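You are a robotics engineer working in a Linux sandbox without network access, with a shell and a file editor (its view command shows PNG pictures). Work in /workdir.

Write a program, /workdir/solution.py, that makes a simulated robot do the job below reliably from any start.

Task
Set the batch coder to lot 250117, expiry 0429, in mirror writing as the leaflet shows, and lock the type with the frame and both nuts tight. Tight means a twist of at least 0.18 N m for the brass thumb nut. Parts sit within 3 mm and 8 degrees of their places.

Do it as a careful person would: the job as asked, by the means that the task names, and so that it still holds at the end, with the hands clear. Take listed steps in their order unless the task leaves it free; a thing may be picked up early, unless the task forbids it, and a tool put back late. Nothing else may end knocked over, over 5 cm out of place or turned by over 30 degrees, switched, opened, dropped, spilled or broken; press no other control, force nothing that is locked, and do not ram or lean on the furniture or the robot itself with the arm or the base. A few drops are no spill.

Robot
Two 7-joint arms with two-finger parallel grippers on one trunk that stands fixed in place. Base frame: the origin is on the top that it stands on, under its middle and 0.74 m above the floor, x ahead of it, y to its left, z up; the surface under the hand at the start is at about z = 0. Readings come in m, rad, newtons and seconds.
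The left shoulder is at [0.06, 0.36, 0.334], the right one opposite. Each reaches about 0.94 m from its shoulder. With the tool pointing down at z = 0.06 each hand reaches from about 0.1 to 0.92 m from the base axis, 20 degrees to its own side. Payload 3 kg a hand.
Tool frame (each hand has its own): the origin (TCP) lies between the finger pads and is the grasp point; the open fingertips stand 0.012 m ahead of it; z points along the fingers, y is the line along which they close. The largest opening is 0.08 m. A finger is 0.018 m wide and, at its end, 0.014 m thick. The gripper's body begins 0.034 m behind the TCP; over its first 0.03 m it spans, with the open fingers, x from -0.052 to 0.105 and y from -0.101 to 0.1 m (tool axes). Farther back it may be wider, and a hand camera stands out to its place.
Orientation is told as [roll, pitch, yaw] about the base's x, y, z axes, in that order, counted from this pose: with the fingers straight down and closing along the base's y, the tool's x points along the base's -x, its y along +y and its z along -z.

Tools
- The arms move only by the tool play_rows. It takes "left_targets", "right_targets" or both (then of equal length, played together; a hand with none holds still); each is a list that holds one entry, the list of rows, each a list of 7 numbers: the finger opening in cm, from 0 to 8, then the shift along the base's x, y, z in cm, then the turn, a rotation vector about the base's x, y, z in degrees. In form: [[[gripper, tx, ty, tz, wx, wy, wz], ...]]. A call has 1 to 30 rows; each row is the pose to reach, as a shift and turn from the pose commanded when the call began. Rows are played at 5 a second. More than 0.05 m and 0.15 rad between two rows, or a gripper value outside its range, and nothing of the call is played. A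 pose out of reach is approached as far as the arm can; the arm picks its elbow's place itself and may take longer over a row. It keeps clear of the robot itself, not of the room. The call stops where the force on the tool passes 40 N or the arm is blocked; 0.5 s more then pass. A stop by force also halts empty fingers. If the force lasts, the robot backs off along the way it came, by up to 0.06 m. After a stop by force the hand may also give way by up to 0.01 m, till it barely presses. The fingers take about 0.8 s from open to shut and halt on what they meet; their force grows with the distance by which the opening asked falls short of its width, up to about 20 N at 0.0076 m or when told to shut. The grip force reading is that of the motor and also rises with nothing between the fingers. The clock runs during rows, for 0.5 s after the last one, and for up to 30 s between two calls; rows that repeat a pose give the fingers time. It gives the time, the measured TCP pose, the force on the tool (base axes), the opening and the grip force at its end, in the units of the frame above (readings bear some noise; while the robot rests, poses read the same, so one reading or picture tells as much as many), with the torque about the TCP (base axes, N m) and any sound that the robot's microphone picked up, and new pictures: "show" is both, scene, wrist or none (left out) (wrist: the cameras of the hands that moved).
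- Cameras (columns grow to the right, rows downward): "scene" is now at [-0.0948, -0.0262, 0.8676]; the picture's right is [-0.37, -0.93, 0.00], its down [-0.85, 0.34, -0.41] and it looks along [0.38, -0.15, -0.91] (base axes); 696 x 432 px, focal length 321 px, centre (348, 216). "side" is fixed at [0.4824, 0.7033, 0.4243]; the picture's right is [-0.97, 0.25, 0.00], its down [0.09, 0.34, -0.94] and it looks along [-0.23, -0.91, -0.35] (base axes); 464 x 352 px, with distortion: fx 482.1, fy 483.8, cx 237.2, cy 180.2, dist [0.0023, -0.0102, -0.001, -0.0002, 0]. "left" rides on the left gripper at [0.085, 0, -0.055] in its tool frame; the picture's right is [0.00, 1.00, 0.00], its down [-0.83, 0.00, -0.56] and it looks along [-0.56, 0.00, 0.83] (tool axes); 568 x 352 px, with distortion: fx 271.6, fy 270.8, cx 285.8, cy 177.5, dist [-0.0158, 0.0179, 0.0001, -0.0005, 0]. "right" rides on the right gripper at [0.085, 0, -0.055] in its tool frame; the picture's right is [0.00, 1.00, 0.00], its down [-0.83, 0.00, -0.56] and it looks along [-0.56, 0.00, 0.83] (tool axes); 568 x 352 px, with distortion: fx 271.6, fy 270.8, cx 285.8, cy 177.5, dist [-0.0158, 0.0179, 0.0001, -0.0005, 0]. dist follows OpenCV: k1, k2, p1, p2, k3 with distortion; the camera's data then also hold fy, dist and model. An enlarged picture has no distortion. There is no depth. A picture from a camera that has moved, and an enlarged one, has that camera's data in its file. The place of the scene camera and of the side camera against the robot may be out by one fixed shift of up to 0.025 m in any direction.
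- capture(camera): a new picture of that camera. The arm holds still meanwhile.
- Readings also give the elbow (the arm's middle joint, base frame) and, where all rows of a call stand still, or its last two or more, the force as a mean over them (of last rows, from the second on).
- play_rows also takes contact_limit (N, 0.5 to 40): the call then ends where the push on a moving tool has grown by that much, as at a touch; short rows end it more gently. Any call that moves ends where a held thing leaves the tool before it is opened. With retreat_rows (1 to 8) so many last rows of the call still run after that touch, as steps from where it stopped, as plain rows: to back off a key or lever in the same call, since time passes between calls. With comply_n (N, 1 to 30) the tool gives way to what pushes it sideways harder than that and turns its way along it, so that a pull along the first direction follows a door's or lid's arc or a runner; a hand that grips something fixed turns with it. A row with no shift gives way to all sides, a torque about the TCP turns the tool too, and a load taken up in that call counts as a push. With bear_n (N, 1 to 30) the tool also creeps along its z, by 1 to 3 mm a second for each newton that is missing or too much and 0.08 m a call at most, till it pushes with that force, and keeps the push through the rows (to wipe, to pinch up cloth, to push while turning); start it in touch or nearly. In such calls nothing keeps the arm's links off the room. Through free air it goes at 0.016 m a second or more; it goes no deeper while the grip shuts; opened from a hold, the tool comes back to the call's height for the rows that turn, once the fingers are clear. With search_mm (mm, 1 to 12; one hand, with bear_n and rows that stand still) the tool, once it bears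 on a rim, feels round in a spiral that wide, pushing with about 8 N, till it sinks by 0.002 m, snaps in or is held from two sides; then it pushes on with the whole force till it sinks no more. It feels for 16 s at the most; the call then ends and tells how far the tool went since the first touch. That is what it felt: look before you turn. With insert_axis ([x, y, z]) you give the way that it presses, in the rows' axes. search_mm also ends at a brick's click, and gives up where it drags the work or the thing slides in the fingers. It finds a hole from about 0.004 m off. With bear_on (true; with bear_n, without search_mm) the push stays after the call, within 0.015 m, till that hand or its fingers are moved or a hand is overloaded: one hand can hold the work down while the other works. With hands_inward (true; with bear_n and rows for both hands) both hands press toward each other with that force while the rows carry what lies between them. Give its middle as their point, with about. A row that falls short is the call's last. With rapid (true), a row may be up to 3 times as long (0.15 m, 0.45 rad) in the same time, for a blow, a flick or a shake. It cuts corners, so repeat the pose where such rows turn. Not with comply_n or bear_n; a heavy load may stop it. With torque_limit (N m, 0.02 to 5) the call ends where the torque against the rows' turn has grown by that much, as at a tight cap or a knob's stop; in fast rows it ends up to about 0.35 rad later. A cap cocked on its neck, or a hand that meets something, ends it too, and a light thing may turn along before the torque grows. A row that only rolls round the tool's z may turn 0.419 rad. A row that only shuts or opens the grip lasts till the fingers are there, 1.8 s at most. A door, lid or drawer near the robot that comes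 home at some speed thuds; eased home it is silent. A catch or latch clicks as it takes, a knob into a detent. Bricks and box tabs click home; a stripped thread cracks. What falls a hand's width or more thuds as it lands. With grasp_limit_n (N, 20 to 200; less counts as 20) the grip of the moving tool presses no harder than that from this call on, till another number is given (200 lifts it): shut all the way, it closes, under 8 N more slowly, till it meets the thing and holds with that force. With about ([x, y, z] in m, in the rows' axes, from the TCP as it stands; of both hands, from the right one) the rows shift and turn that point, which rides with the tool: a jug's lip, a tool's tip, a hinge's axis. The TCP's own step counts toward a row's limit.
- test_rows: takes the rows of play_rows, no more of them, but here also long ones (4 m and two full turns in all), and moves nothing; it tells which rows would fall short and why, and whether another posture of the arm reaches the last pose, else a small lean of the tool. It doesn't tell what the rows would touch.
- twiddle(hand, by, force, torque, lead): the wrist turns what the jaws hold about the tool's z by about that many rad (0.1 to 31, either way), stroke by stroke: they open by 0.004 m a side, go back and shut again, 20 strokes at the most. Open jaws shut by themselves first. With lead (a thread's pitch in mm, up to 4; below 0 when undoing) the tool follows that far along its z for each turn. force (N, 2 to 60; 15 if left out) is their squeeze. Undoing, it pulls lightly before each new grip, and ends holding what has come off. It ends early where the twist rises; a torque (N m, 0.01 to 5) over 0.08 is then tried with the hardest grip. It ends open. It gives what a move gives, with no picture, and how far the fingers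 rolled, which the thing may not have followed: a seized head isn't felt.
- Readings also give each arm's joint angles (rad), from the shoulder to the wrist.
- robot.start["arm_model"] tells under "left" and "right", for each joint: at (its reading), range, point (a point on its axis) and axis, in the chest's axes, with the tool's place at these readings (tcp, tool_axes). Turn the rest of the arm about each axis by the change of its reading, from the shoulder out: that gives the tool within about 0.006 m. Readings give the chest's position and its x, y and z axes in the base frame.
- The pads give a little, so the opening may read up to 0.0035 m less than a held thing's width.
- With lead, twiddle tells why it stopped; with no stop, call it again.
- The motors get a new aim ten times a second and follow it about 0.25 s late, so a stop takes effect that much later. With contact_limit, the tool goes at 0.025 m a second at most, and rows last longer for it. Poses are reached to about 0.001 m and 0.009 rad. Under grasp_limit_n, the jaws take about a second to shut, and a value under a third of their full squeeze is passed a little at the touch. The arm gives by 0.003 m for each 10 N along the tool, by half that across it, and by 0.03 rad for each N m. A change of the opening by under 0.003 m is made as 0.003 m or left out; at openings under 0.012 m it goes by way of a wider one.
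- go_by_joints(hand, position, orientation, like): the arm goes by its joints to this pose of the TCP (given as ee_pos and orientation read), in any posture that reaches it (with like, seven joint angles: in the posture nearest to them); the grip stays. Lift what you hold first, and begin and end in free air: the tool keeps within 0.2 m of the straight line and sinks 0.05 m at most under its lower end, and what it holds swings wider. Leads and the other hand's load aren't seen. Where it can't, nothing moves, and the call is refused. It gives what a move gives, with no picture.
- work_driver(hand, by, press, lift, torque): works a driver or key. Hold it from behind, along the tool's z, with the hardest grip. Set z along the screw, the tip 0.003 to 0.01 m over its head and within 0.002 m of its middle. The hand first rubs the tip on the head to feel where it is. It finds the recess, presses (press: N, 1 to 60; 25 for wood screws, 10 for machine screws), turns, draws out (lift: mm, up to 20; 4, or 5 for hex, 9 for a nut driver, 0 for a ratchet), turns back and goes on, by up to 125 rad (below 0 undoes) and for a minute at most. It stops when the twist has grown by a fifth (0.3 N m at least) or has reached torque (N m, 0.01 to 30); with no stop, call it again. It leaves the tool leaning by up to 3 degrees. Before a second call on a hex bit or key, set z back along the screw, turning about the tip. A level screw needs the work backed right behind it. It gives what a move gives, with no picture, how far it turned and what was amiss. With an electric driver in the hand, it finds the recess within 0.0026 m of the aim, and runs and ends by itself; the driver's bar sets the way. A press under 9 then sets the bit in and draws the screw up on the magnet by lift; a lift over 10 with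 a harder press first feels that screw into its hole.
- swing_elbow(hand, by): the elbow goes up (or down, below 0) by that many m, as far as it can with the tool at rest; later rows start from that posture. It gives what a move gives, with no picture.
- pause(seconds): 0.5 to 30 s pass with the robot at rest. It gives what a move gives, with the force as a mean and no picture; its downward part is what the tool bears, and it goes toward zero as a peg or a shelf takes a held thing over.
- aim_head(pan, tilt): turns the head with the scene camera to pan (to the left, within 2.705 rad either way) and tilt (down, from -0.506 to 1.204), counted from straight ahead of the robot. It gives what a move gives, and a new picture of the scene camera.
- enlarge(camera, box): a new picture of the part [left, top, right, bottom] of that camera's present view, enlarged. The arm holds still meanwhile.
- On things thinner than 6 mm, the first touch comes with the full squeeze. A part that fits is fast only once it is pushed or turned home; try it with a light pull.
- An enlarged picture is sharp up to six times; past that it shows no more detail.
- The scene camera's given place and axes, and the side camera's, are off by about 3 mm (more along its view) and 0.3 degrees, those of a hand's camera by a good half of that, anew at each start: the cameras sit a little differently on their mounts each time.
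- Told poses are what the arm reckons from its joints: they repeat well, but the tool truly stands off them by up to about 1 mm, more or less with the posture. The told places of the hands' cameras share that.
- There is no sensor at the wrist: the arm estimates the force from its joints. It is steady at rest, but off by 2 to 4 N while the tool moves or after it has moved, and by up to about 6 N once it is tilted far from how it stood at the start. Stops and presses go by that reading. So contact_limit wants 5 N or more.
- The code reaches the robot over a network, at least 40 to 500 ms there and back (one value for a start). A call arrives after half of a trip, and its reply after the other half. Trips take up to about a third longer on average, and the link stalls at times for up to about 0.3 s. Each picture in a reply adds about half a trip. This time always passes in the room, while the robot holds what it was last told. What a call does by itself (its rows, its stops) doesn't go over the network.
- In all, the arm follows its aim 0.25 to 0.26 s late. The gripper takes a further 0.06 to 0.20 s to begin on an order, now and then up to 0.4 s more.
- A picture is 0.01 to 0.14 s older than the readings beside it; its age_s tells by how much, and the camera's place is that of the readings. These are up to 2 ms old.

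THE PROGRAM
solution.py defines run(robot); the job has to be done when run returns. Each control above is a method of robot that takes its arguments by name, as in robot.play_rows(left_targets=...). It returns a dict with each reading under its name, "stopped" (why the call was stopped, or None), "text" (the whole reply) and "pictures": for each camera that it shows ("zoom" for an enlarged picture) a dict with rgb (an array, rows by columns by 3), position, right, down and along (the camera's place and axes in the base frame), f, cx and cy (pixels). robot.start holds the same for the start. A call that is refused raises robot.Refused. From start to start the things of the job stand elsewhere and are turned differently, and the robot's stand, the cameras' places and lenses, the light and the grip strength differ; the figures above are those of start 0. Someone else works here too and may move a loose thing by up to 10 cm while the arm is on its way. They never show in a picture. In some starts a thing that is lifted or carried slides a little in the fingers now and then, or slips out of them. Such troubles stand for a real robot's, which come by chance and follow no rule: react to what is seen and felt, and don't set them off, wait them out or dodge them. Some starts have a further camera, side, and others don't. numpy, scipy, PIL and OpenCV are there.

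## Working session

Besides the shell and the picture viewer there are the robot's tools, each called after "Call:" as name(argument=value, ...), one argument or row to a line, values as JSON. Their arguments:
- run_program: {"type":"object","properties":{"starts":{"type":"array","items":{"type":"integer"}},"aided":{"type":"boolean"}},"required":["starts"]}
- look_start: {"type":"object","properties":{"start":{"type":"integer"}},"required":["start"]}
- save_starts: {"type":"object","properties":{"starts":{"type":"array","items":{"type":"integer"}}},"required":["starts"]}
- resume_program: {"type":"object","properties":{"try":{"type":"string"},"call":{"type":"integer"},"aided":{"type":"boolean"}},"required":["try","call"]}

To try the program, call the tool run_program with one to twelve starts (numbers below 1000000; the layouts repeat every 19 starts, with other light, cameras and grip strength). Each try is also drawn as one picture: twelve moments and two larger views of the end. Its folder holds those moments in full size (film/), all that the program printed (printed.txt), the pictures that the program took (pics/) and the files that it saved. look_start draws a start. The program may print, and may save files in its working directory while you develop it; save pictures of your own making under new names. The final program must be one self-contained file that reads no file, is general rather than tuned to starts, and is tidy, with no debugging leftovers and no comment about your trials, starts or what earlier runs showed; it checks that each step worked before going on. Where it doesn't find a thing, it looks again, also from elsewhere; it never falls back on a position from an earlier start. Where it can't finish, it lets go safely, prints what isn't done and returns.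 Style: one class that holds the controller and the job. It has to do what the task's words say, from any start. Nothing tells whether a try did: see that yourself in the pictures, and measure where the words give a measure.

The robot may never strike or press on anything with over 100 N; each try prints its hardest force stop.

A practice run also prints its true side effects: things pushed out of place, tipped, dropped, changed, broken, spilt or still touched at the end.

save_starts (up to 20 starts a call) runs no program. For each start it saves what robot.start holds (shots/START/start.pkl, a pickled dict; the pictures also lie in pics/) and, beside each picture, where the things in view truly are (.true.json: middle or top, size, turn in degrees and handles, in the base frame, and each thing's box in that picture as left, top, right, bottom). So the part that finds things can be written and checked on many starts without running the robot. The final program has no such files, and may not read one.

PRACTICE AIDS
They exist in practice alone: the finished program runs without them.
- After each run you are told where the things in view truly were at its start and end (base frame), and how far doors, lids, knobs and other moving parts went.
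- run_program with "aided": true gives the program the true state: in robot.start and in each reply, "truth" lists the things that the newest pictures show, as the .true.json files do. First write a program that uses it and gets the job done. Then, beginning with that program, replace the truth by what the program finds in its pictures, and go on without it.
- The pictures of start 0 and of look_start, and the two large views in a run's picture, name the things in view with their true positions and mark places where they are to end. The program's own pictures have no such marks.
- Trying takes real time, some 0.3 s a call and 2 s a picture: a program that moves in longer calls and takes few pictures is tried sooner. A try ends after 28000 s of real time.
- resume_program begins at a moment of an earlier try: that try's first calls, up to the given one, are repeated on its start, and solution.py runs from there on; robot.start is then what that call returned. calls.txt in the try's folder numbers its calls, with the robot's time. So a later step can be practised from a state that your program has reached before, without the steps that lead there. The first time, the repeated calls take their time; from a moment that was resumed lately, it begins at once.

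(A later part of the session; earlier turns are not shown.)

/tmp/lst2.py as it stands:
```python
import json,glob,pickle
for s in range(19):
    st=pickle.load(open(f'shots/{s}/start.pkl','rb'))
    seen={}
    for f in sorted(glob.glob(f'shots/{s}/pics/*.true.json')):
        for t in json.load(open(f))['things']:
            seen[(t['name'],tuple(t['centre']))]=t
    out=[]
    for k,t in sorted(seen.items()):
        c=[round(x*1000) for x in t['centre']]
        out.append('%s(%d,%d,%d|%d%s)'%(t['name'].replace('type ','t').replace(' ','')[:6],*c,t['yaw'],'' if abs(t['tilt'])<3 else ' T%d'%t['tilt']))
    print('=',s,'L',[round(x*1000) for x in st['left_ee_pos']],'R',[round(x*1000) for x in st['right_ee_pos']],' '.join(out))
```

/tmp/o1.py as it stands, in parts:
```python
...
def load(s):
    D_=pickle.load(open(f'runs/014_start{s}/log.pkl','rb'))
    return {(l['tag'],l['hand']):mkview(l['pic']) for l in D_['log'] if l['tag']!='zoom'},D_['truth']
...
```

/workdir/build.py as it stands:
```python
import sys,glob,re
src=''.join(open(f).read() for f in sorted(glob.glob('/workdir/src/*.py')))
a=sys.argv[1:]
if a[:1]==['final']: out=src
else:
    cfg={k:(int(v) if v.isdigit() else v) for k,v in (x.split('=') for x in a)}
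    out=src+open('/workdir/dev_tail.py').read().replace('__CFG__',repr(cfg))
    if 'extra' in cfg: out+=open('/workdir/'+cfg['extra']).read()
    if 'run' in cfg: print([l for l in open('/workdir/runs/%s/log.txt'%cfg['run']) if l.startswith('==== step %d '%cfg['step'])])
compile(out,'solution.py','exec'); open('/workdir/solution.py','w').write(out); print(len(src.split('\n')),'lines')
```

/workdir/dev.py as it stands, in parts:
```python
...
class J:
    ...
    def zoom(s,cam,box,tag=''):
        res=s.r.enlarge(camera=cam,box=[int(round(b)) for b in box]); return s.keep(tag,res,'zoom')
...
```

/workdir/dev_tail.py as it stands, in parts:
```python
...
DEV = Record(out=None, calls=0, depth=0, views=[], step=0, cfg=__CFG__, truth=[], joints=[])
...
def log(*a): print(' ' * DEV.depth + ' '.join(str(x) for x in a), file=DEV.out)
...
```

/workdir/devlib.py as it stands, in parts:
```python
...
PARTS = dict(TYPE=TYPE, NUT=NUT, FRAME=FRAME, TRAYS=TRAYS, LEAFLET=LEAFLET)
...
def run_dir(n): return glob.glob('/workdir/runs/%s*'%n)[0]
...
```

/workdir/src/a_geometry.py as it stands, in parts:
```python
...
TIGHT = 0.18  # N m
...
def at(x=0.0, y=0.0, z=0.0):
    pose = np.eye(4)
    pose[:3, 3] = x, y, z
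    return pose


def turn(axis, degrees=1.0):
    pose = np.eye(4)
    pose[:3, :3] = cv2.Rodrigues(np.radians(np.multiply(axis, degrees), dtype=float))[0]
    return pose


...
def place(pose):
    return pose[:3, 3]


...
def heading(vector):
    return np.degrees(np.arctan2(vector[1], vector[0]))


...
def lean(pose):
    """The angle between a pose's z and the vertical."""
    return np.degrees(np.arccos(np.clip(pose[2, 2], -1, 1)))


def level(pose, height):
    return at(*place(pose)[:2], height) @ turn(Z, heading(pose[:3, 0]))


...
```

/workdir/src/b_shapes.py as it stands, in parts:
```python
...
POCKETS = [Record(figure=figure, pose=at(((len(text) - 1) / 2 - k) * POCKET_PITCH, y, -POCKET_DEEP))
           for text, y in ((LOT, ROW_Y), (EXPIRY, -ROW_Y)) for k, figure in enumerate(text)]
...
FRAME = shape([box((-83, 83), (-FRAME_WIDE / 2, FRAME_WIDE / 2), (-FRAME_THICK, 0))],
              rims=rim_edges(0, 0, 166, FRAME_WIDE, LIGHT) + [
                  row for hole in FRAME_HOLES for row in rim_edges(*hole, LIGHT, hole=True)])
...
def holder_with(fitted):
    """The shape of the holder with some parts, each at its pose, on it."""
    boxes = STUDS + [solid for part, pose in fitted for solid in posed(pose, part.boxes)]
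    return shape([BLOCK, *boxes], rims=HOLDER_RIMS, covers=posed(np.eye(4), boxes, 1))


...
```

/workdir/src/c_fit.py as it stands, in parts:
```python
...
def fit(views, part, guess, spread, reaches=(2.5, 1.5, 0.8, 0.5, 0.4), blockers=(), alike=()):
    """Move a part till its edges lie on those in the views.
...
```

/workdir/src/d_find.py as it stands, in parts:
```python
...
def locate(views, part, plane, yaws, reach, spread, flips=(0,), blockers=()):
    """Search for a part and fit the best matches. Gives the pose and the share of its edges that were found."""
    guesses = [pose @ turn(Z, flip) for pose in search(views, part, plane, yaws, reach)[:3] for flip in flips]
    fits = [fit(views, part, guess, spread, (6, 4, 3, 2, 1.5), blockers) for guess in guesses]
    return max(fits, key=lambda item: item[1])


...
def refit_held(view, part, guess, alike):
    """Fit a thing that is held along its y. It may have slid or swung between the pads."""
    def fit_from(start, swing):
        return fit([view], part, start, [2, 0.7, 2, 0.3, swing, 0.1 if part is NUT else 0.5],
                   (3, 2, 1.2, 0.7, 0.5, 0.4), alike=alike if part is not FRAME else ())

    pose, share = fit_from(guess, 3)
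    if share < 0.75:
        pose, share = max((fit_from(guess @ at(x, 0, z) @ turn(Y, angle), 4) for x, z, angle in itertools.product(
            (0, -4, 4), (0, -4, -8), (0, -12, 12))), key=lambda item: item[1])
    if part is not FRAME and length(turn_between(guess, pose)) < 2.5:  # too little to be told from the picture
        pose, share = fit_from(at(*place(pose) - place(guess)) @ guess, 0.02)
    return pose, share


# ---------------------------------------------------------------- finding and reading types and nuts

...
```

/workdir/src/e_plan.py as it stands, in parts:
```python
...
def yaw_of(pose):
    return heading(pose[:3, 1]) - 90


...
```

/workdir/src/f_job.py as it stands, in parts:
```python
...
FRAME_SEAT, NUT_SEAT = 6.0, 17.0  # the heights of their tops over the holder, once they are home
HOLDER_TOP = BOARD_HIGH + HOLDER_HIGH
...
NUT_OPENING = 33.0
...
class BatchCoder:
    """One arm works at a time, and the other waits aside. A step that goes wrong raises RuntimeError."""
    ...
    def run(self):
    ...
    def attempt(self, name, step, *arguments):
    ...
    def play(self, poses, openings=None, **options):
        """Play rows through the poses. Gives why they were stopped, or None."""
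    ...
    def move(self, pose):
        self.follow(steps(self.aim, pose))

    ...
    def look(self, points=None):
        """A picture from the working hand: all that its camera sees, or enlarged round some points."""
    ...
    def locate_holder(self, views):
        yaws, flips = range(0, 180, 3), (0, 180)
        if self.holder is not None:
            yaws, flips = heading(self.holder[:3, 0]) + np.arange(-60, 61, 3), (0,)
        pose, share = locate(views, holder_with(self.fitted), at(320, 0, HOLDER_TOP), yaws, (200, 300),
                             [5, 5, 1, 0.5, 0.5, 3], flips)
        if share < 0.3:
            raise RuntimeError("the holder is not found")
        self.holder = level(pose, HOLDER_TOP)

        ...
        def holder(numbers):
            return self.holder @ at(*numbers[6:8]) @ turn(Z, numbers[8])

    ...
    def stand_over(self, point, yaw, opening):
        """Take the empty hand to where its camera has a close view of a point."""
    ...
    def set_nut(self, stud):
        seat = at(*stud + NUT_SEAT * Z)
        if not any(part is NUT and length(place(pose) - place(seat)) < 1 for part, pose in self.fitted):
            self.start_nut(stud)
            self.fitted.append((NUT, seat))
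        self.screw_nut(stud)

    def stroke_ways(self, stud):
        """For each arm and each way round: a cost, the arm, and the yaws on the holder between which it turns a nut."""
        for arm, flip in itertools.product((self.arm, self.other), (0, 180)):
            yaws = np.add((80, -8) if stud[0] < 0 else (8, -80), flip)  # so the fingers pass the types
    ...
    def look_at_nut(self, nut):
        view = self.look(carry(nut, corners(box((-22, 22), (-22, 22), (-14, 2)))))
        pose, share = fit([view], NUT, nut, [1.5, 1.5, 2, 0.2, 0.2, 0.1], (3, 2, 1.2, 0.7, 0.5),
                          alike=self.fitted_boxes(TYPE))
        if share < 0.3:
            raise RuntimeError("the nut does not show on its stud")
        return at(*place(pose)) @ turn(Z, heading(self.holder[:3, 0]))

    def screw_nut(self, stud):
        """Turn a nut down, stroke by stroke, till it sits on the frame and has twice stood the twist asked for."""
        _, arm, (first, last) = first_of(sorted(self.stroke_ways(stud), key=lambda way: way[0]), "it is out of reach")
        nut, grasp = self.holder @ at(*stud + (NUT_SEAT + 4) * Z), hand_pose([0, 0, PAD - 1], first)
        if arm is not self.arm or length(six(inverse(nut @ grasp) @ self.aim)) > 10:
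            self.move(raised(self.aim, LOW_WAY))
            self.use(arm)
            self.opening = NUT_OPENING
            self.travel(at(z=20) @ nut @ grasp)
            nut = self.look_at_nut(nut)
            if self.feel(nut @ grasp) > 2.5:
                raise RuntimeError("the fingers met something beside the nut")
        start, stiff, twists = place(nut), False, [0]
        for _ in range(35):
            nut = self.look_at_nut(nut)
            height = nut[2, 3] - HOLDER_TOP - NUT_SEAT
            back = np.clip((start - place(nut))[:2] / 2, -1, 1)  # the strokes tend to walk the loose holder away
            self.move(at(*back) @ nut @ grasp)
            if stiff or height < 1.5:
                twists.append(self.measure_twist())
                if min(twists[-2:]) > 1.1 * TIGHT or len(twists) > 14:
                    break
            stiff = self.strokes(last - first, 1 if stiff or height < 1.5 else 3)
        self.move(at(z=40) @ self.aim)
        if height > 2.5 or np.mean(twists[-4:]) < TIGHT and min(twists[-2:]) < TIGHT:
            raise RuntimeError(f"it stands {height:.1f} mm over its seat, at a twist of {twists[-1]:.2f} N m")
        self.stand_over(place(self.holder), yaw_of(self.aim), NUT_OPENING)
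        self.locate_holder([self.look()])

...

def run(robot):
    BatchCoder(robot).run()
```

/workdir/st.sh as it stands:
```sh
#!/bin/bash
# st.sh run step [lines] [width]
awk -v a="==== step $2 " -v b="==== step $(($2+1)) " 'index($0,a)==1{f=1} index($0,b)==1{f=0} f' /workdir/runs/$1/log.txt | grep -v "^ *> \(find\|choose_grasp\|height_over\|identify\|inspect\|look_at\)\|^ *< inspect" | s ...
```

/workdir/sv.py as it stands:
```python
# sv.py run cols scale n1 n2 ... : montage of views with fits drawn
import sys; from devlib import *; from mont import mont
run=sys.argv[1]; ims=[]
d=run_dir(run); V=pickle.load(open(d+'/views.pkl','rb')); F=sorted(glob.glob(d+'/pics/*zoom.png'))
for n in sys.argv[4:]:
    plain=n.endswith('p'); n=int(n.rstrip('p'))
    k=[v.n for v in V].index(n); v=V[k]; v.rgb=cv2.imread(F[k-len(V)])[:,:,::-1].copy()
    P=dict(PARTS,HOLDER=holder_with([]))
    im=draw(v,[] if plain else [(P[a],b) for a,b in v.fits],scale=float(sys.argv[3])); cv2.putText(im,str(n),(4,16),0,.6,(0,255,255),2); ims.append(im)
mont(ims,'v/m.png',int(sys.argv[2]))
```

```bash
cd /workdir && python3 - <<'E'
p='/workdir/src/f_job.py'; s=open(p).read()
a=s.index('        start, stiff, twists = place(nut), False, [0]'); b=s.index('def run(robot):')
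s=s[:a]+'''        start, twists = place(nut), [0.0]
        while min(twists[-2:]) < 1.1 * TIGHT and len(twists) < 25:
            nut = self.look_at_nut(nut)
            back = np.clip((start - place(nut))[:2] / 2, -1, 1)  # the strokes tend to walk the loose holder away
            self.move(at(*back) @ nut @ grasp)
            height = nut[2, 3] - HOLDER_TOP - NUT_SEAT
            if twists[-1] < TIGHT / 2 and height > 1:
                self.spin(first - last)
            twists.append(self.tighten(first - last))
        self.move(at(z=40) @ self.aim)
        if height > 2.5 or min(twists[-2:]) < TIGHT:
            raise RuntimeError(f"it stands {height:.1f} mm over its seat, at a twist of {twists[-1]:.2f} N m")
        self.stand_over(place(self.holder), yaw_of(self.aim), NUT_OPENING)
        self.locate_holder([self.look()])

    def spin(self, angle):
        """Three quick strokes: grip, turn, open and go back."""
        arc = [self.aim @ turn(Z, part) for part in np.linspace(0, angle, 5)]
        self.turn_nut((arc + arc[::-1]) * 3, ([0] * 5 + [self.opening] * 5) * 3)

    def tighten(self, angle):
        """One slow stroke; on a tight nut the pads slip. Gives by how much the torque falls as the fingers open."""
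        arc = [self.aim @ turn(Z, part) for part in np.linspace(0, angle, 9)]
        held = self.turn_nut(arc + arc[-1:] * 3, [0] * 12)
        free = self.turn_nut(arc[-1:] * 3, [self.opening] * 3)
        self.turn_nut(arc[::-2], [self.opening] * 5)
        return held - free

    def turn_nut(self, poses, openings):
        """Gives the torque about the vertical at the end of the rows."""
        if stopped := self.play(poses, openings, torque_limit=0.7):
            raise RuntimeError(stopped)
        return self.readings[f"{self.arm.hand}_ft_torque"][2]


'''+s[b:]
open(p,'w').write(s)
p='/workdir/dev_tail.py'; s=open(p).read()
s=s.replace("measure_twist","tighten")
open(p,'w').write(s)
E
python3 build.py run=025_start12 step=13
```

```text
['==== step 13 nut 1 after call 319 cpu 1 13:53:46\n']
1535 lines
```

Call:
resume_program(
  try="025_start12",
  call=319,
)

```text
start 12: the program ran to its end; ended at 810 s after 166 calls; force stops 0; side effects: none; picture: runs/026_start12/film.png
truly, at the start (base frame, m): blue type holder middle [0.308, 0.028, 0.029], turned -85.0 degrees; figure zero type middle [0.433, 0.276, 0.021], turned 128.0 degrees; figure zero type middle [0.421, -0.13, 0.021], turned 147.0 degrees; figure one type middle [0.448, 0.195, 0.021], turned 54.0 degrees; figure one type middle [0.241, 0.155, 0.021], turned 5.0 degrees; figure two type middle [0.202, 0.192, 0.021], turned 32.0 degrees; figure two type middle [0.205, -0.14, 0.021], turned 85.0 degrees; figure four type middle [0.45, -0.24, 0.021], turned 94.0 degrees; figure five type middle [0.487, -0.272, 0.021], turned 154.0 degrees; figure seven type middle [0.224, -0.228, 0.021], turned -28.0 degrees; figure nine type middle [0.268, -0.328, 0.021],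 turned -107.0 degrees; locking frame middle [0.435, -0.02, 0.019], turned -90.0 degrees; brass thumb nut middle [0.4, 0.133, 0.014], turned -76.0 degrees; brass thumb nut middle [0.486, -0.135, 0.014], turned 155.0 degrees; coder leaflet middle [0.62, -0.011, 0.133], turned -91.0 degrees; figure three type middle [0.345, -0.189, 0.021], turned -88.0 degrees
truly, at the end (base frame, m): blue type holder middle [0.305, 0.029, 0.029], turned -84.0 degrees; figure zero type middle [0.322, 0.021, 0.038], turned 96.0 degrees; figure zero type middle [0.292, 0.001, 0.037], turned -83.0 degrees; figure one type middle [0.32, 0.038, 0.038], turned -84.0 degrees; figure one type middle [0.318, 0.055, 0.038], turned -83.0 degrees; figure two type middle [0.326, -0.012, 0.037], turned -84.0 degrees; figure two type middle [0.288, 0.035, 0.038], turned -84.0 degrees; figure four type middle [0.291, 0.018, 0.038], turned -83.0 degrees; figure five type middle [0.324, 0.005, 0.037], turned -83.0 degrees; figure seven type middle [0.316, 0.073, 0.038], turned -83.0 degrees; figure nine type middle [0.286, 0.052, 0.038], turned -84.0 degrees; locking frame middle [0.305, 0.028, 0.036], turned -83.0 degrees; brass thumb nut middle [0.298, 0.097, 0.044], turned 78.0 degrees; brass thumb nut middle [0.313, -0.04, 0.044], turned -136.0 degrees
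The coder is set and locked.
```

```bash
cd /workdir && grep -E "==== |< tighten|fit .* (NUT|HOLDER)|held|bear_n|crack" runs/026_start12/log.txt | cut -c1-130 | sed 's/moved.*share//' | paste -sd' ' | fold -w 220; grep -B4 "< tighten" runs/026_start12/log.txt | tail -10 | cut -c1-170
```

```text
==== step 13 nut 1 after call 319 cpu 0 14:14:29   held 332 NUT P[301.4  96.3  88.6] y-4.9 l0.1  0.98   fit 332 HOLDER P[307.7  28.4  31.8] y-84.9 l0.1  1.00   held 335 NUT P[302.7  97.   64.4] y-4.9 l0.1  1.00   fit 335
 HOLDER P[307.6  28.5  31.8] y-85.0 l0.0  1.00  .337 477.0 l 3 bear_n=6 search=2.5 [299.   97.2  60.9] [ 0.4  0.3 -4.9] F [0.5, -0.6, 0.7] Tz -0.08 w 25.0 44.6 q3 0.3 q7 55   ro   fit 340 NUT P[298.8  97.8  55.3] y-85.0 
l0.0  0.95  < tighten -0.02   fit 346 NUT P[298.8  97.6  54.2] y-85.0 l0.0  0.95  < tighten -0.02   fit 352 NUT P[298.3  97.8  53.4] y-85.0 l0.0  0.91  < tighten -0.01   fit 358 NUT P[297.9  97.7  52.5] y-85.0 l0.0  0.91
  < tighten -0.10   fit 364 NUT P[297.3  97.8  51.6] y-85.0 l0.0  0.87  < tighten -0.11   fit 370 NUT P[296.4  98.1  50.6] y-85.0 l0.0  0.87  < tighten 0.01   fit 376 NUT P[295.2  98.1  49.7] y-85.0 l0.0  0.86  < tighten
 0.03   fit 381 NUT P[294.7  98.2  49.6] y-85.0 l0.0  0.88  < tighten 0.38   fit 386 NUT P[294.8  98.2  49.4] y-85.0 l0.0  0.88  < tighten 0.35   fit 394 HOLDER P[317.8  30.1  32.2] y-85.1 l0.2  0.26   fit 394 HOLDER P[3
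17.8  30.1  32.1] y-85.2 l0.2  0.26   fit 394 HOLDER P[304.7  29.5  31.9] y-83.1 l0.4  0.86 ==== step 14 nut 2 after call 394 cpu 2 14:20:26   held 409 NUT P[312.5 -38.   88.4] y104.8 l0.4  0.57   fit 409 HOLDER P[305.4 
 29.6  31.8] y-83.3 l0.1  0.71   held 412 NUT P[313.2 -39.   64.2] y104.9 l11.5  0.72   fit 412 HOLDER P[305.5  29.6  31.8] y-83.3 l0.0  0.58  .414 648.8 r 3 bear_n=6 search=2.5 [313.  -39.   61.7] [ -0.2  11.6 105. ] F 
[-2.4, -0.2, 2.2] Tz 0.0 w 24.4 45.2 q3 0.3 q7 -26     fit 420 NUT P[313.7 -40.2  53.7] y-83.3 l0.0  0.55   fit 422 NUT P[314.  -40.5  54.1] y-83.3 l0.0  0.55  < tighten -0.01   fit 428 NUT P[313.9 -40.8  53.3] y-83.3 l0
.0  0.51  < tighten -0.01   fit 434 NUT P[313.9 -41.6  52.7] y-83.3 l0.0  0.64  < tighten 0.09   fit 440 NUT P[314.  -42.   52.1] y-83.3 l0.0  0.67  < tighten -0.01   fit 445 NUT P[314.2 -42.   52. ] y-83.3 l0.0  0.65  <
 tighten -0.01   fit 451 NUT P[313.8 -42.2  50.9] y-83.3 l0.0  0.72  < tighten 0.02   fit 457 NUT P[313.6 -42.2  50.2] y-83.3 l0.0  0.78  < tighten 0.09   fit 463 NUT P[313.8 -42.2  49. ] y-83.3 l0.0  0.84  < tighten 0.1
2   fit 468 NUT P[313.8 -42.2  48.7] y-83.3 l0.0  0.79  < tighten 0.20   fit 473 NUT P[313.7 -42.4  48.9] y-83.3 l0.0  0.81  < tighten 0.31   fit 481 HOLDER P[305.8  27.7  32.1] y-83.6 l0.2  1.00   fit 481 HOLDER P[303.5
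  48.2  32.2] y-83.6 l0.2  0.71   fit 481 HOLDER P[303.5  48.2  32.2] y-83.6 l0.1  0.71 ==== step 15 clearing the hands after call 481 cpu 4 14:26:11
  .470 786.3 r 12 torque=0.7 [313.  -40.7  55.1] [-0.1  0.1 17. ] F [1.4, 0.4, 1.7] Tz 0.0 w 24.8 44.7 q3 0.1 q7 39   
  .471 787.9 r 3 torque=0.7 [313.  -40.7  55.1] [-0.1  0.1 16.9] F [1.2, 0.7, 1.4] Tz -0.2 w 32.8 0.1 q3 0.1 q7 39   
  .472 789.7 r 5 torque=0.7 [312.8 -41.2  55.3] [ -0.2  -0.2 105.4] F [0.4, -2.0, 1.0] Tz -0.16 w 32.8 0.1 q3 0.3 q7 -37   
 < tighten 0.20
--
 > tighten 88
  .475 795.7 r 12 torque=0.7 [313.  -40.8  55.1] [ 0.2  0.1 17.1] F [-4.7, 3.4, 0.6] Tz 0.16 w 24.6 44.6 q3 0.1 q7 37   
  .476 797.7 r 3 torque=0.7 [313.  -40.8  55.1] [ 0.2  0.1 17. ] F [-2.3, -0.6, 0.5] Tz -0.15 w 32.5 0.1 q3 0.1 q7 38   
  .477 799.7 r 5 torque=0.7 [312.8 -41.5  55.3] [  0.   -0.1 105. ] F [-0.1, -2.5, 2.0] Tz -0.01 w 32.5 0.0 q3 0.4 q7 -36   
 < tighten 0.31
```

View /workdir/runs/026_start12/film.png

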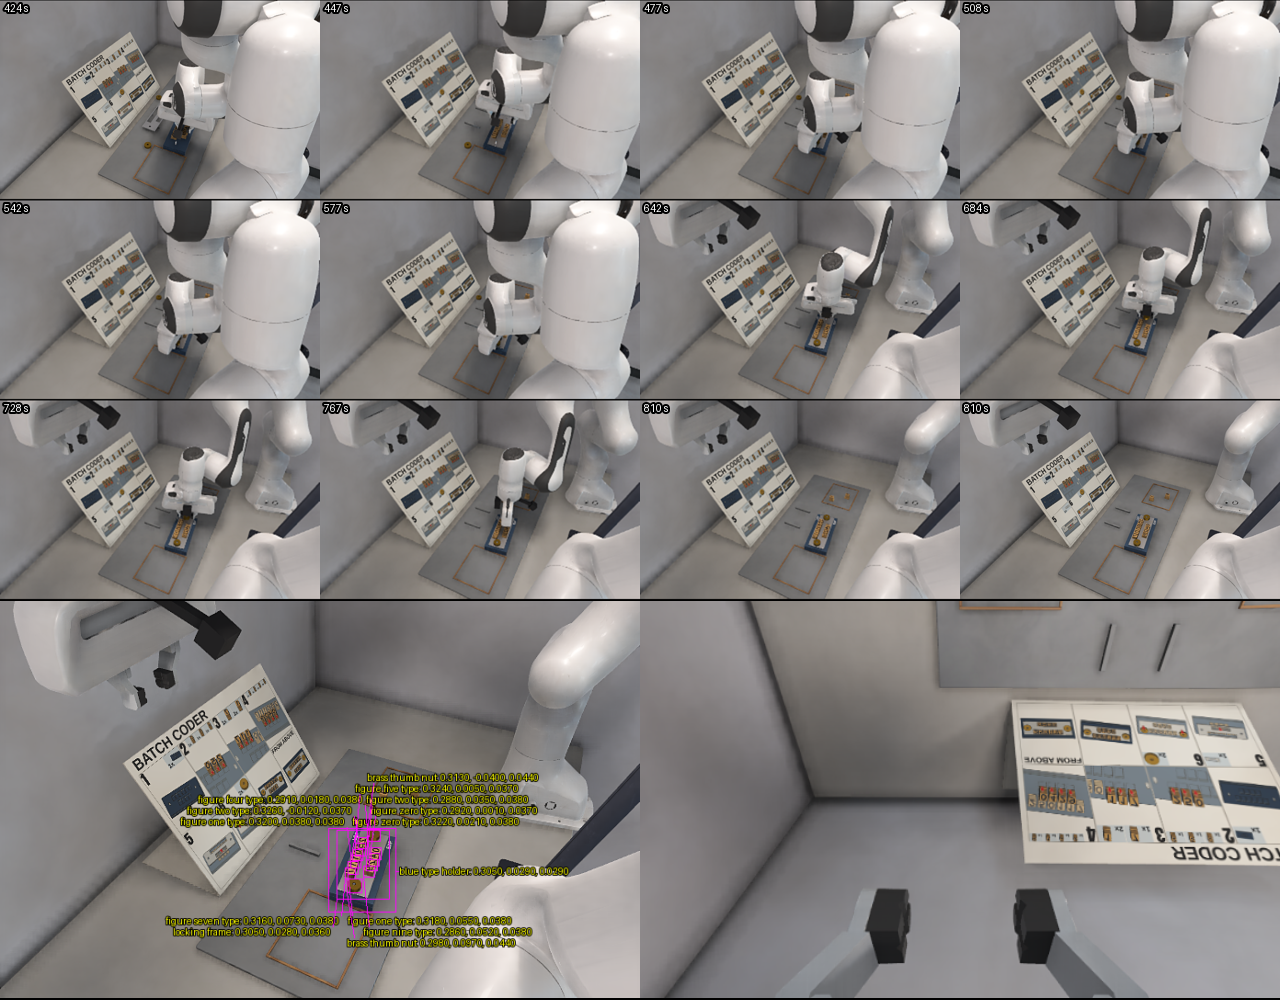

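```bash
cd /workdir && python3 sv.py 026_start12 3 0.95 409 412 420 409p 412p 468; ./st.sh 026_start12 14 1,32 170
```

```text
==== step 14 nut 2 after call 394 cpu 2 14:20:26
> start_nut [69. 0. 0.]
 < find <nut None [485.5 -136.2 13.6] y-0 z16 l1 g8.01638 s1.36>
 < choose_grasp <fit right H[485.6 -136.2 24.1] y0.0 p0.0 o37 c0.6>
 .396 620.7 l 14 [449.8 309.3 509. ] [0.2 -0.1 0. ] F [-0.3, -0.3, 0.0] Tz -0.16 w 32.5 0.0 q3 -0.1 q7 10 
 .398 624.6 r 13 [485. -136.2 85.2] [-0.1 -0.2 0.1] F [-1.1, -1.6, 0.9] Tz 0.02 w 37.0 0.1 q3 0.2 q7 36 
 < identify <nut None [485. -135.6 13.7] y0 z-4 l1 g8.01638 s1.37>
 < choose_grasp <fit right H[485.1 -135.6 24.2] y-0.0 p0.0 o37 c0.0>
 > pick <nut None [485. -135.6 13.7] y0 z-4 l1 g8.01638 s1.37> <fit right H[485.1 -135.6 24.2] y-0.0 p0.0 o37 c0.0>
 .402 627.6 r 3 [484.1 -135.7 60.9] [-0.1 -0.2 0. ] F [-0.2, -2.1, 1.3] Tz -0.01 w 37.0 0.1 q3 0.2 q7 37 
 .404 630.3 r 8 contac=9 [484.2 -135.9 25.3] [0.3 0.1 0. ] F [0.4, -0.1, 1.9] Tz 0.04 w 37.0 0.1 q3 0.2 q7 39 
 .405 631.8 r 1 grasp_=50 [484.1 -135.8 25.5] [0.3 0.1 0. ] F [-0.1, 0.0, 1.7] Tz 0.0 w 24.6 45.1 q3 0.2 q7 39 
 .406 632.7 r 1 [483.9 -135.9 60.3] [0.3 0.1 0. ] F [-0.1, -1.6, 0.2] Tz -0.14 w 24.6 44.7 q3 0.2 q7 37 
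 < pick True
 .408 637.5 r 18 [312.1 -38.7 96.2] [0.2 0.2 104.9] F [-0.7, -0.8, 1.6] Tz 0.01 w 24.6 44.6 q3 0.5 q7 -45 
 held 409 NUT P[312.5 -38. 88.4] y104.8 l0.4 moved [1.31 0.12 -1.54 0.01 -0. -0. ] share 0.57
 fit 409 HOLDER P[305.4 29.6 31.8] y-83.3 l0.1 moved [0. 0.77 -0.17 0.01 0.07 -0.17] share 0.71
 .410 639.1 r 1 [313. -40.4 84.4] [0.2 0.2 104.8] F [-0.7, -1.0, -0.4] Tz -0.05 w 24.6 45.2 q3 0.5 q7 -43 
 .411 640.5 r 3 contac=9 [312.9 -39.8 71.9] [-0.3 0.1 104.9] F [-0.5, 0.0, 1.0] Tz -0.06 w 24.6 44.8 q3 0.4 q7 -39 
 held 412 NUT P[313.2 -39. 64.2] y104.9 l11.5 moved [0.11 0.06 0.23 0. -11.55 0. ] share 0.72
 fit 412 HOLDER P[305.5 29.6 31.8] y-83.3 l0.0 moved [0. 0.03 0.01 -0. 0.04 -0.05] share 0.58
 .413 642.4 r 2 [313.1 -39.1 69.1] [-0.2 11.5 104.5] F [-0.3, -1.1, 0.1] Tz -0.09 w 24.6 44.9 q3 0.3 q7 -27 
 .414 648.8 r 3 bear_n=6 search=2.5 [313. -39. 61.7] [-0.2 11.6 105. ] F [-2.4, -0.2, 2.2] Tz 0.0 w 24.4 45.2 q3 0.3 q7 -26 row 3 (right hand): it sank and bears again, o
 < height_over -6.46
 > release 33.00 0
 .415 650.5 r 1 grasp_=50 [313. -39.1 61.7] [-0.2 11.6 104.9] F [-2.2, 0.1, 2.0] Tz 0.02 w 33.4 0.0 q3 0.3 q7 -26 
 .416 651.5 r 1 [313. -39. 61.7] [-0.2 11.6 104.9] F [-2.2, 0.0, 1.9] Tz 0.02 w 33.4 0.0 q3 0.3 q7 -26 
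> screw_nut [69. 0. 0.]
 .417 652.5 r 1 [312.6 -39.5 92.9] [-0.2 11.6 105. ] F [0.6, -1.5, -0.4] Tz -0.18 w 33.4 0.0 q3 0.4 q7 -31 
 .419 654.5 r 4 [312.2 -38.3 79. ] [-0.1 0. 104.6] F [-0.2, -0.5, 1.0] Tz 0.0 w 33.4 0.1 q3 0.4 q7 -42 
 fit 420 NUT P[313.7 -40.2 53.7] y-83.3 l0.0 moved [1.25 0.04 0.82 0.01 0.04 -0. ] share 0.55
 < look_at_nut P[313.7 -40.2 53.7] y-83.3 l0.0
```

View /workdir/v/m.png

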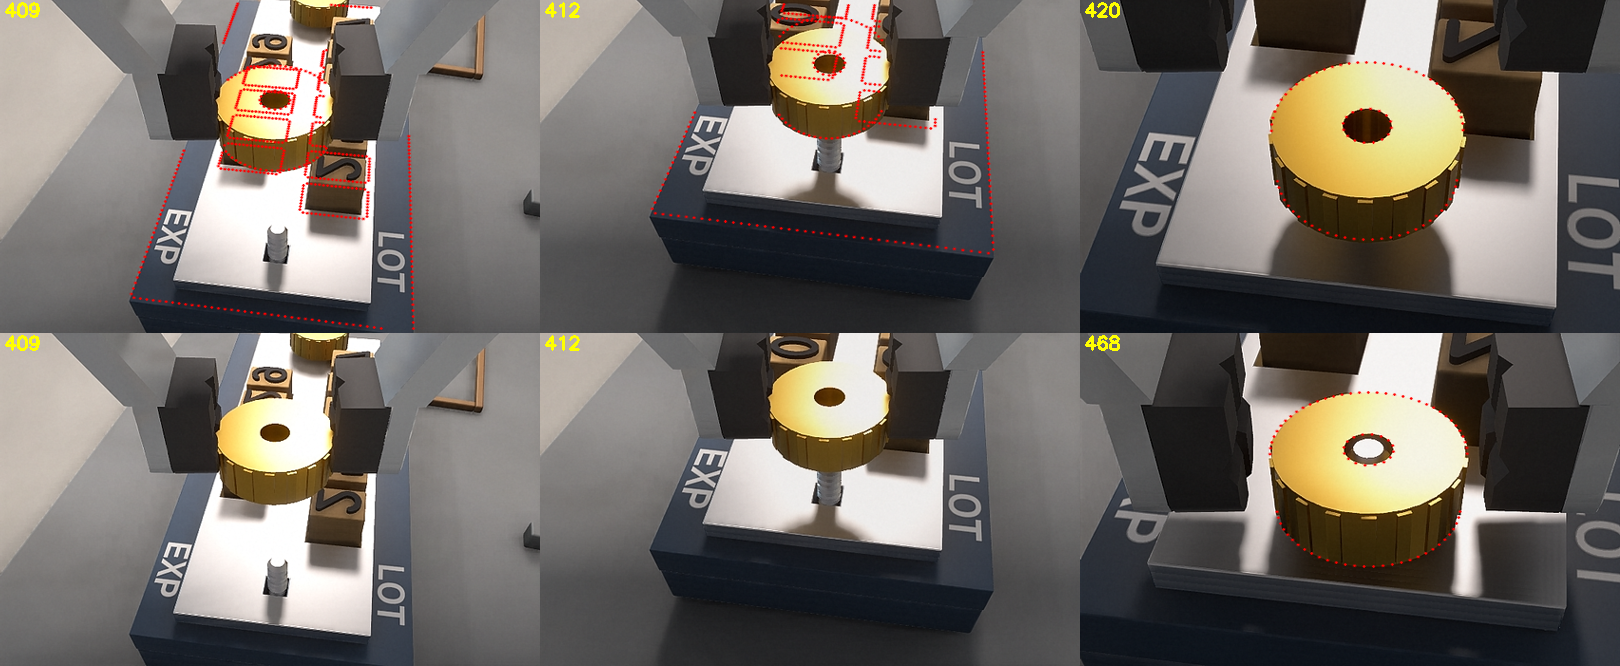

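```bash
cd /workdir && python3 - <<'E'
p='/workdir/src/d_find.py'; s=open(p).read()
a=s.index('    pose, share = fit_from(guess, 3)'); b=s.index('# ---------------------------------------------------------------- finding and reading')
s=s[:a]+'''    def best_of(angles, swing):
        fits = [fit_from(guess, swing)]
        if fits[0][1] < 0.75:
            fits += [fit_from(guess @ at(x, 0, z) @ turn(Y, angle), swing)
                     for x, z, angle in itertools.product((0, -4, 4), (0, -4, -8), angles)]
        return max(fits, key=lambda item: item[1])

    free = best_of((0, -12, 12), 4)
    if part is FRAME:
        return free
    level_fit = best_of((0,), 0.02)  # a small thing's swing is hard to tell, so it must fit clearly better
    return free if free[1] > level_fit[1] + 0.2 else level_fit


'''+s[b:]
open(p,'w').write(s)
p='/workdir/src/f_job.py'; s=open(p).read()
a=s.index('        start, twists = place(nut), [0.0]'); b=s.index('    def spin(self, angle):')
s=s[:a]+'''        start, twists = place(nut), [0.0] * 3
        for count in range(26):
            nut = self.look_at_nut(nut)
            back = np.clip((start - place(nut))[:2] / 2, -1, 1)  # the strokes tend to walk the loose holder away
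            self.move(at(*back) @ nut @ grasp)
            height = nut[2, 3] - HOLDER_TOP - NUT_SEAT
            if height > 0.9 and count < 10:
                self.spin(first - last)
                continue
            twists = twists[1:] + [self.tighten(first - last)]
            if height < 2.5 and np.mean(twists) > 1.1 * TIGHT and min(twists[1:]) > TIGHT:
                return self.move(at(z=40) @ self.aim)
        raise RuntimeError(f"it stands {height:.1f} mm over its seat, at a twist of {np.mean(twists):.2f} N m")

'''+s[b:]
s=s.replace("till it sits on the frame and has twice stood the twist asked for.","till it sits on the frame and keeps standing the twist asked for.")
s=s.replace('''        self.screw_nut(stud)

''','''        self.screw_nut(stud)
        self.stand_over(place(self.holder), yaw_of(self.aim), NUT_OPENING)
        self.locate_holder([self.look()])

''')
s=s.replace('''        yaws, flips = range(0, 180, 3), (0, 180)
        if self.holder is not None:
            yaws, flips = heading(self.holder[:3, 0]) + np.arange(-60, 61, 3), (0,)
        pose, share = locate(views, holder_with(self.fitted), at(320, 0, HOLDER_TOP), yaws, (200, 300),
                             [5, 5, 1, 0.5, 0.5, 3], flips)
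''','''        part, spread = holder_with(self.fitted), [5, 5, 1, 0.5, 0.5, 3]
        yaws, flips, pose, share = range(0, 180, 3), (0, 180), None, 0
        if self.holder is not None:
            yaws, flips = heading(self.holder[:3, 0]) + np.arange(-60, 61, 3), (0,)
            pose, share = fit(views, part, self.holder, spread, (9, 6, 4, 3, 2, 1.5))
        if share < 0.85:
            pose, share = max((pose, share), locate(views, part, at(320, 0, HOLDER_TOP), yaws, (200, 300), spread, flips),
                              key=lambda item: item[1])
''')
open(p,'w').write(s)
E
cat > /tmp/t3.py <<'E'
import sys; sys.path.insert(0,'/workdir')
from devlib import *
for run in ('026_start12','021_start12','021_start14'):
    d=run_dir(run); V=pickle.load(open(d+'/views.pkl','rb')); F=sorted(glob.glob(d+'/pics/*zoom.png')); out=[]; prev=None
    for k,v in enumerate(V):
        if len(v.fits)==2 and v.fits[0][0] in('NUT','TYPE') and v.fits[1][0]=='HOLDER':
            v.rgb=cv2.imread(F[k-len(V)])[:,:,::-1].copy(); v.smooth=cv2.GaussianBlur(np.float32(v.rgb),(0,0),0.7)
            g=v.fits[0][1]; g=level(g,g[2,3])@at(1,0,-1)
            p,sh=refit_held(v,PARTS[v.fits[0][0]],g,[]); out.append('%d:%.2f/l%.0f'%(v.n,sh,lean(p)))
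    print(run,*out)
E
python3 /tmp/t3.py; python3 /tmp/lst2.py | cut -c1-250
```

```text
026_start12 332:0.98/l0 335:1.00/l0 409:0.80/l0 412:0.79/l0
021_start12 86:1.00/l0 89:0.98/l0 107:1.00/l0 110:0.63/l0 130:0.77/l0 133:0.76/l0 151:0.84/l0 154:0.84/l0 174:1.00/l0 177:0.68/l0 197:0.85/l0 200:0.79/l0 222:1.00/l0 225:0.90/l0 243:0.98/l0 246:0.72/l0 267:0.87/l0 270:0.78/l0 290:0.87/l0 293:0.76/l0
021_start14 83:1.00/l0 86:0.97/l0 104:1.00/l0 107:0.68/l0 127:0.91/l11 130:0.77/l0 152:0.47/l0 202:1.00/l0 205:0.69/l0 223:1.00/l0 226:0.65/l0 230:0.65/l0 251:0.78/l0 254:0.91/l0 258:0.78/l0 262:0.79/l0 266:0.84/l0 270:0.81/l0 317:0.57/l0 320:0.88/l0 338:0.85/l0 341:0.98/l0 376:0.98/l0 379:0.67/l0 399:0.89/l0 402:0.69/l0 423:0.92/l0 426:0.77/l0
= 0 L [558, -43, 363] R [392, -404, 346] blueth(306,-20,29|87) brasst(400,-284,14|171) brasst(409,-192,14|134) coderl(616,-75,133|-91) figure(285,-285,21|-93) figure(493,-306,21|12) figure(479,-212,21|154) figure(188,-282,7|95 T90) figure(183,104,7|-
= 1 L [441, 522, 363] R [512, 35, 289] blueth(270,80,29|-90) brasst(359,227,14|138) brasst(408,193,14|86) coderl(575,80,133|-90) coderw(300,80,8|-90) figure(287,-269,7|41 T90) figure(377,-45,21|-72) figure(159,-70,21|113) figure(177,357,21|-26) figur
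= 2 L [417, 508, 362] R [621, 68, 275] blueth(320,80,29|-90) brasst(350,-130,14|-95) brasst(411,274,14|-54) coderl(625,80,133|-90) coderw(350,80,8|-90) figure(431,-213,21|-64) figure(475,-92,21|112) figure(161,67,7|-24 T90) figure(217,362,21|13) figu
= 3 L [508, 234, 255] R [502, -190, 294] blueth(320,-70,29|-90) brasst(496,82,14|-84) brasst(497,-69,14|-106) coderl(625,-70,133|-90) figure(398,-343,21|72) figure(400,-233,21|128) figure(247,-140,21|-82) figure(122,54,13|-125) figure(341,85,21|25) f
= 4 L [530, 313, 283] R [659, -185, 294] blueth(316,1,29|-91) brasst(429,-198,14|164) brasst(481,190,14|73) coderl(621,-18,133|-89) figure(388,-313,21|-90) figure(491,-5,21|64) figure(236,-40,21|23) figure(203,152,21|1) figure(479,148,21|-175) figure
= 5 L [605, 216, 353] R [577, -257, 338] blueth(317,-120,29|-89) brasst(385,22,14|-104 T7) brasst(451,1,14|-142) coderl(620,-91,133|-90) figure(466,-362,21|-134) figure(400,-285,21|-55) figure(225,-320,21|-112) figure(234,-104,21|-80) figure(327,99,2
= 6 L [573, 351, 264] R [636, -67, 254] blueth(320,80,29|-90) brasst(455,-134,14|-40) brasst(497,141,14|162) coderl(625,80,133|-90) figure(306,-245,21|3) figure(392,-45,21|-148) figure(272,-37,21|125) figure(206,278,21|-76) figure(463,189,21|112) fig
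= 7 L [479, 331, 271] R [536, -38, 279] blueth(310,72,29|-90) brasst(421,-52,14|-103) brasst(443,244,14|158) coderl(616,79,133|-89) figure(477,-178,21|8) figure(395,-130,21|-161) figure(203,-1,21|110) figure(223,156,21|107) figure(476,80,21|161) figu
= 8 L [492, 337, 264] R [559, -77, 330] blueth(320,80,29|-90) brasst(424,-50,14|-77) brasst(463,191,14|93) coderl(625,80,133|-90) figure(334,-147,21|-6) figure(490,-94,21|-71) figure(207,-22,21|-73) figure(175,156,10|-86 T98) figure(499,112,21|41) fi
= 9 L [555, 70, 351] R [553, -373, 328] blueth(320,-120,29|-90) brasst(368,62,14|115 T7) brasst(412,-300,14|-166) coderl(625,-120,133|-90) figure(460,-352,21|-84) figure(516,-169,10|-88 T98) figure(187,-335,7|-1 T90) figure(290,231,7|-144 T90) figure
= 10 L [490, 315, 335] R [551, -96, 313] blueth(320,-20,29|-90) brasst(421,-234,14|85) brasst(497,51,14|135) coderl(625,-20,133|-90) figure(307,-349,21|-173) figure(474,-136,21|-48) figure(217,-304,21|17) figure(239,65,21|-81) figure(445,182,21|82) f
= 11 L [546, 426, 291] R [667, -173, 304] blueth(320,-20,29|-90) brasst(413,105,14|-128) brasst(494,-41,14|80) coderl(625,-20,133|-90) figure(409,-301,21|173) figure(496,33,21|-136) figure(250,-67,21|53) figure(210,23,21|-27) figure(394,151,21|78) fi
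= 12 L [509, 164, 325] R [552, -296, 321] blueth(308,28,29|-85) brasst(400,133,14|-76) brasst(486,-135,14|155) coderl(620,-11,133|-91) figure(487,-272,21|154) figure(450,-240,21|94) figure(268,-328,21|-107) figure(241,155,21|5) figure(448,195,21|54) 
= 13 L [456, 322, 325] R [557, -50, 344] blueth(308,130,29|-108) brasst(396,284,14|47) brasst(480,-81,14|177) coderl(621,99,133|-89) figure(450,-154,21|-17) figure(403,-97,21|-67) figure(230,-191,21|-115) figure(212,314,21|113) figure(354,5,21|-134) 
= 14 L [481, 256, 298] R [533, -172, 278] blueth(320,-20,29|-90) brasst(396,150,14|-90) brasst(407,-141,14|-170) coderl(625,-20,133|-90) figure(418,-306,21|99) figure(483,-168,21|-113) figure(246,-136,21|115) figure(206,298,21|27) figure(345,149,21|-
= 15 L [605, 277, 350] R [558, -220, 290] blueth(317,-48,29|98) brasst(342,79,14|-156) brasst(496,-29,14|159) coderl(625,-20,133|-90) figure(421,-281,21|-128) figure(478,-185,21|-34) figure(213,-132,21|3) figure(301,206,21|-159) figure(368,172,21|-17
= 16 L [603, 208, 355] R [566, -391, 346] blueth(320,-70,29|-90) brasst(468,111,14|-5) brasst(472,-240,14|-123) coderl(616,-168,133|-91) figure(391,-372,21|68) figure(397,-194,21|133) figure(183,-191,7|102 T90) figure(99,135,13|-129) figure(347,134,2
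= 17 L [444, 490, 362] R [527, 79, 271] blueth(270,30,29|-90) brasst(316,202,14|-96 T6) brasst(449,-157,14|-3) coderl(575,30,133|-90) coderw(300,30,8|-90) figure(401,-205,21|-10) figure(295,-185,21|-98) figure(109,72,10|92 T98) figure(243,355,21|166)
= 18 L [481, 210, 304] R [557, -323, 271] blueth(311,-59,29|-92) brasst(361,101,14|-165) brasst(363,172,14|-174) coderl(625,-20,133|-90) figure(393,-318,21|127) figure(464,-194,21|176) figure(260,-315,21|-21) figure(297,200,21|-138) figure(400,104,21
```

```bash
cd /workdir && cat /tmp/lst2.py; cat > lay.py <<'E'
import json,glob,sys,numpy as np
for s in map(int,sys.argv[1:]):
    T={}
    for f in glob.glob('/workdir/shots/%d/pics/*.true.json'%s):
        j=json.load(open(f))
        for t in (j if isinstance(j,list) else j.get('things',j.get('truth'))): T[(t['name'],tuple(t['centre']))]=t
    print(s,'; '.join('%s(%d,%d,%d)%s'%(t['name'].replace('figure ','').replace(' type','')[:6],*np.round(np.array(t['centre'])*1000),'T%s'%t['tilt'] if t.get('tilt') else '') for t in T.values() if t.get('tilt') or ('figure' in t['name'] and abs(t['centre'][2]-0.021)>.002)))
E
python3 lay.py 0 1 2 3 4 5 6 7 8 9 10 11 12 13 14 15 16 17 18
```

```text
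import json,glob,pickle
for s in range(19):
    st=pickle.load(open(f'shots/{s}/start.pkl','rb'))
    seen={}
    for f in sorted(glob.glob(f'shots/{s}/pics/*.true.json')):
        for t in json.load(open(f))['things']:
            seen[(t['name'],tuple(t['centre']))]=t
    out=[]
    for k,t in sorted(seen.items()):
        c=[round(x*1000) for x in t['centre']]
        out.append('%s(%d,%d,%d|%d%s)'%(t['name'].replace('type ','t').replace(' ','')[:6],*c,t['yaw'],'' if abs(t['tilt'])<3 else ' T%d'%t['tilt']))
    print('=',s,'L',[round(x*1000) for x in st['left_ee_pos']],'R',[round(x*1000) for x in st['right_ee_pos']],' '.join(out))
0 one(183,104,7)T90; nine(188,-282,7)T90
1 zero(464,102,7)T90; one(463,235,7)T90; five(287,-269,7)T90
2 two(278,434,7)T90; seven(140,-187,13); nine(161,67,7)T90
3 one(122,54,13)
4 
5 brass (385,22,14)T7
6 zero(514,67,7)T90
7 
8 one(175,156,10)T98; seven(264,-279,7)T90
9 one(290,231,7)T90; four(516,-169,10)T98; nine(187,-335,7)T90; brass (368,62,14)T7
10 two(169,185,7)T90
11 
12 
13 
14 
15 
16 one(99,135,13); nine(183,-191,7)T90
17 nine(109,72,10)T98; brass (316,202,14)T6
18 
```

```bash
cd /workdir && cat > x2.py <<'E'
WORDS='zero one two three four five six seven eight nine'.split()
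def run_(self):
    self.attempt('bench',self.find_bench)
    T={(t['name'],tuple(t['centre'])):t for tr in [self.robot.start.get('truth',[])]+[v.truth for v in DEV.views] for t in tr}
    odd={str(WORDS.index(t['name'].split()[1])) for t in T.values() if 'figure' in t['name'] and abs(t['centre'][2]-0.021)>.002}
    log('odd',odd)
    for f in sorted(odd):
        for t in self.things:
            if t.stance=='upright' and t.figure==f and t.ground>4 and sum(p.figure==f for p in POCKETS)>1: t.figure='3'
        self.attempt('type '+f,self.set_type,[p for p in POCKETS if p.figure==f][0])
    self.attempt('clear',self.clear_hands)
BatchCoder.run=run_
E
python3 build.py extra=x2.py
```

```text
1544 lines
```

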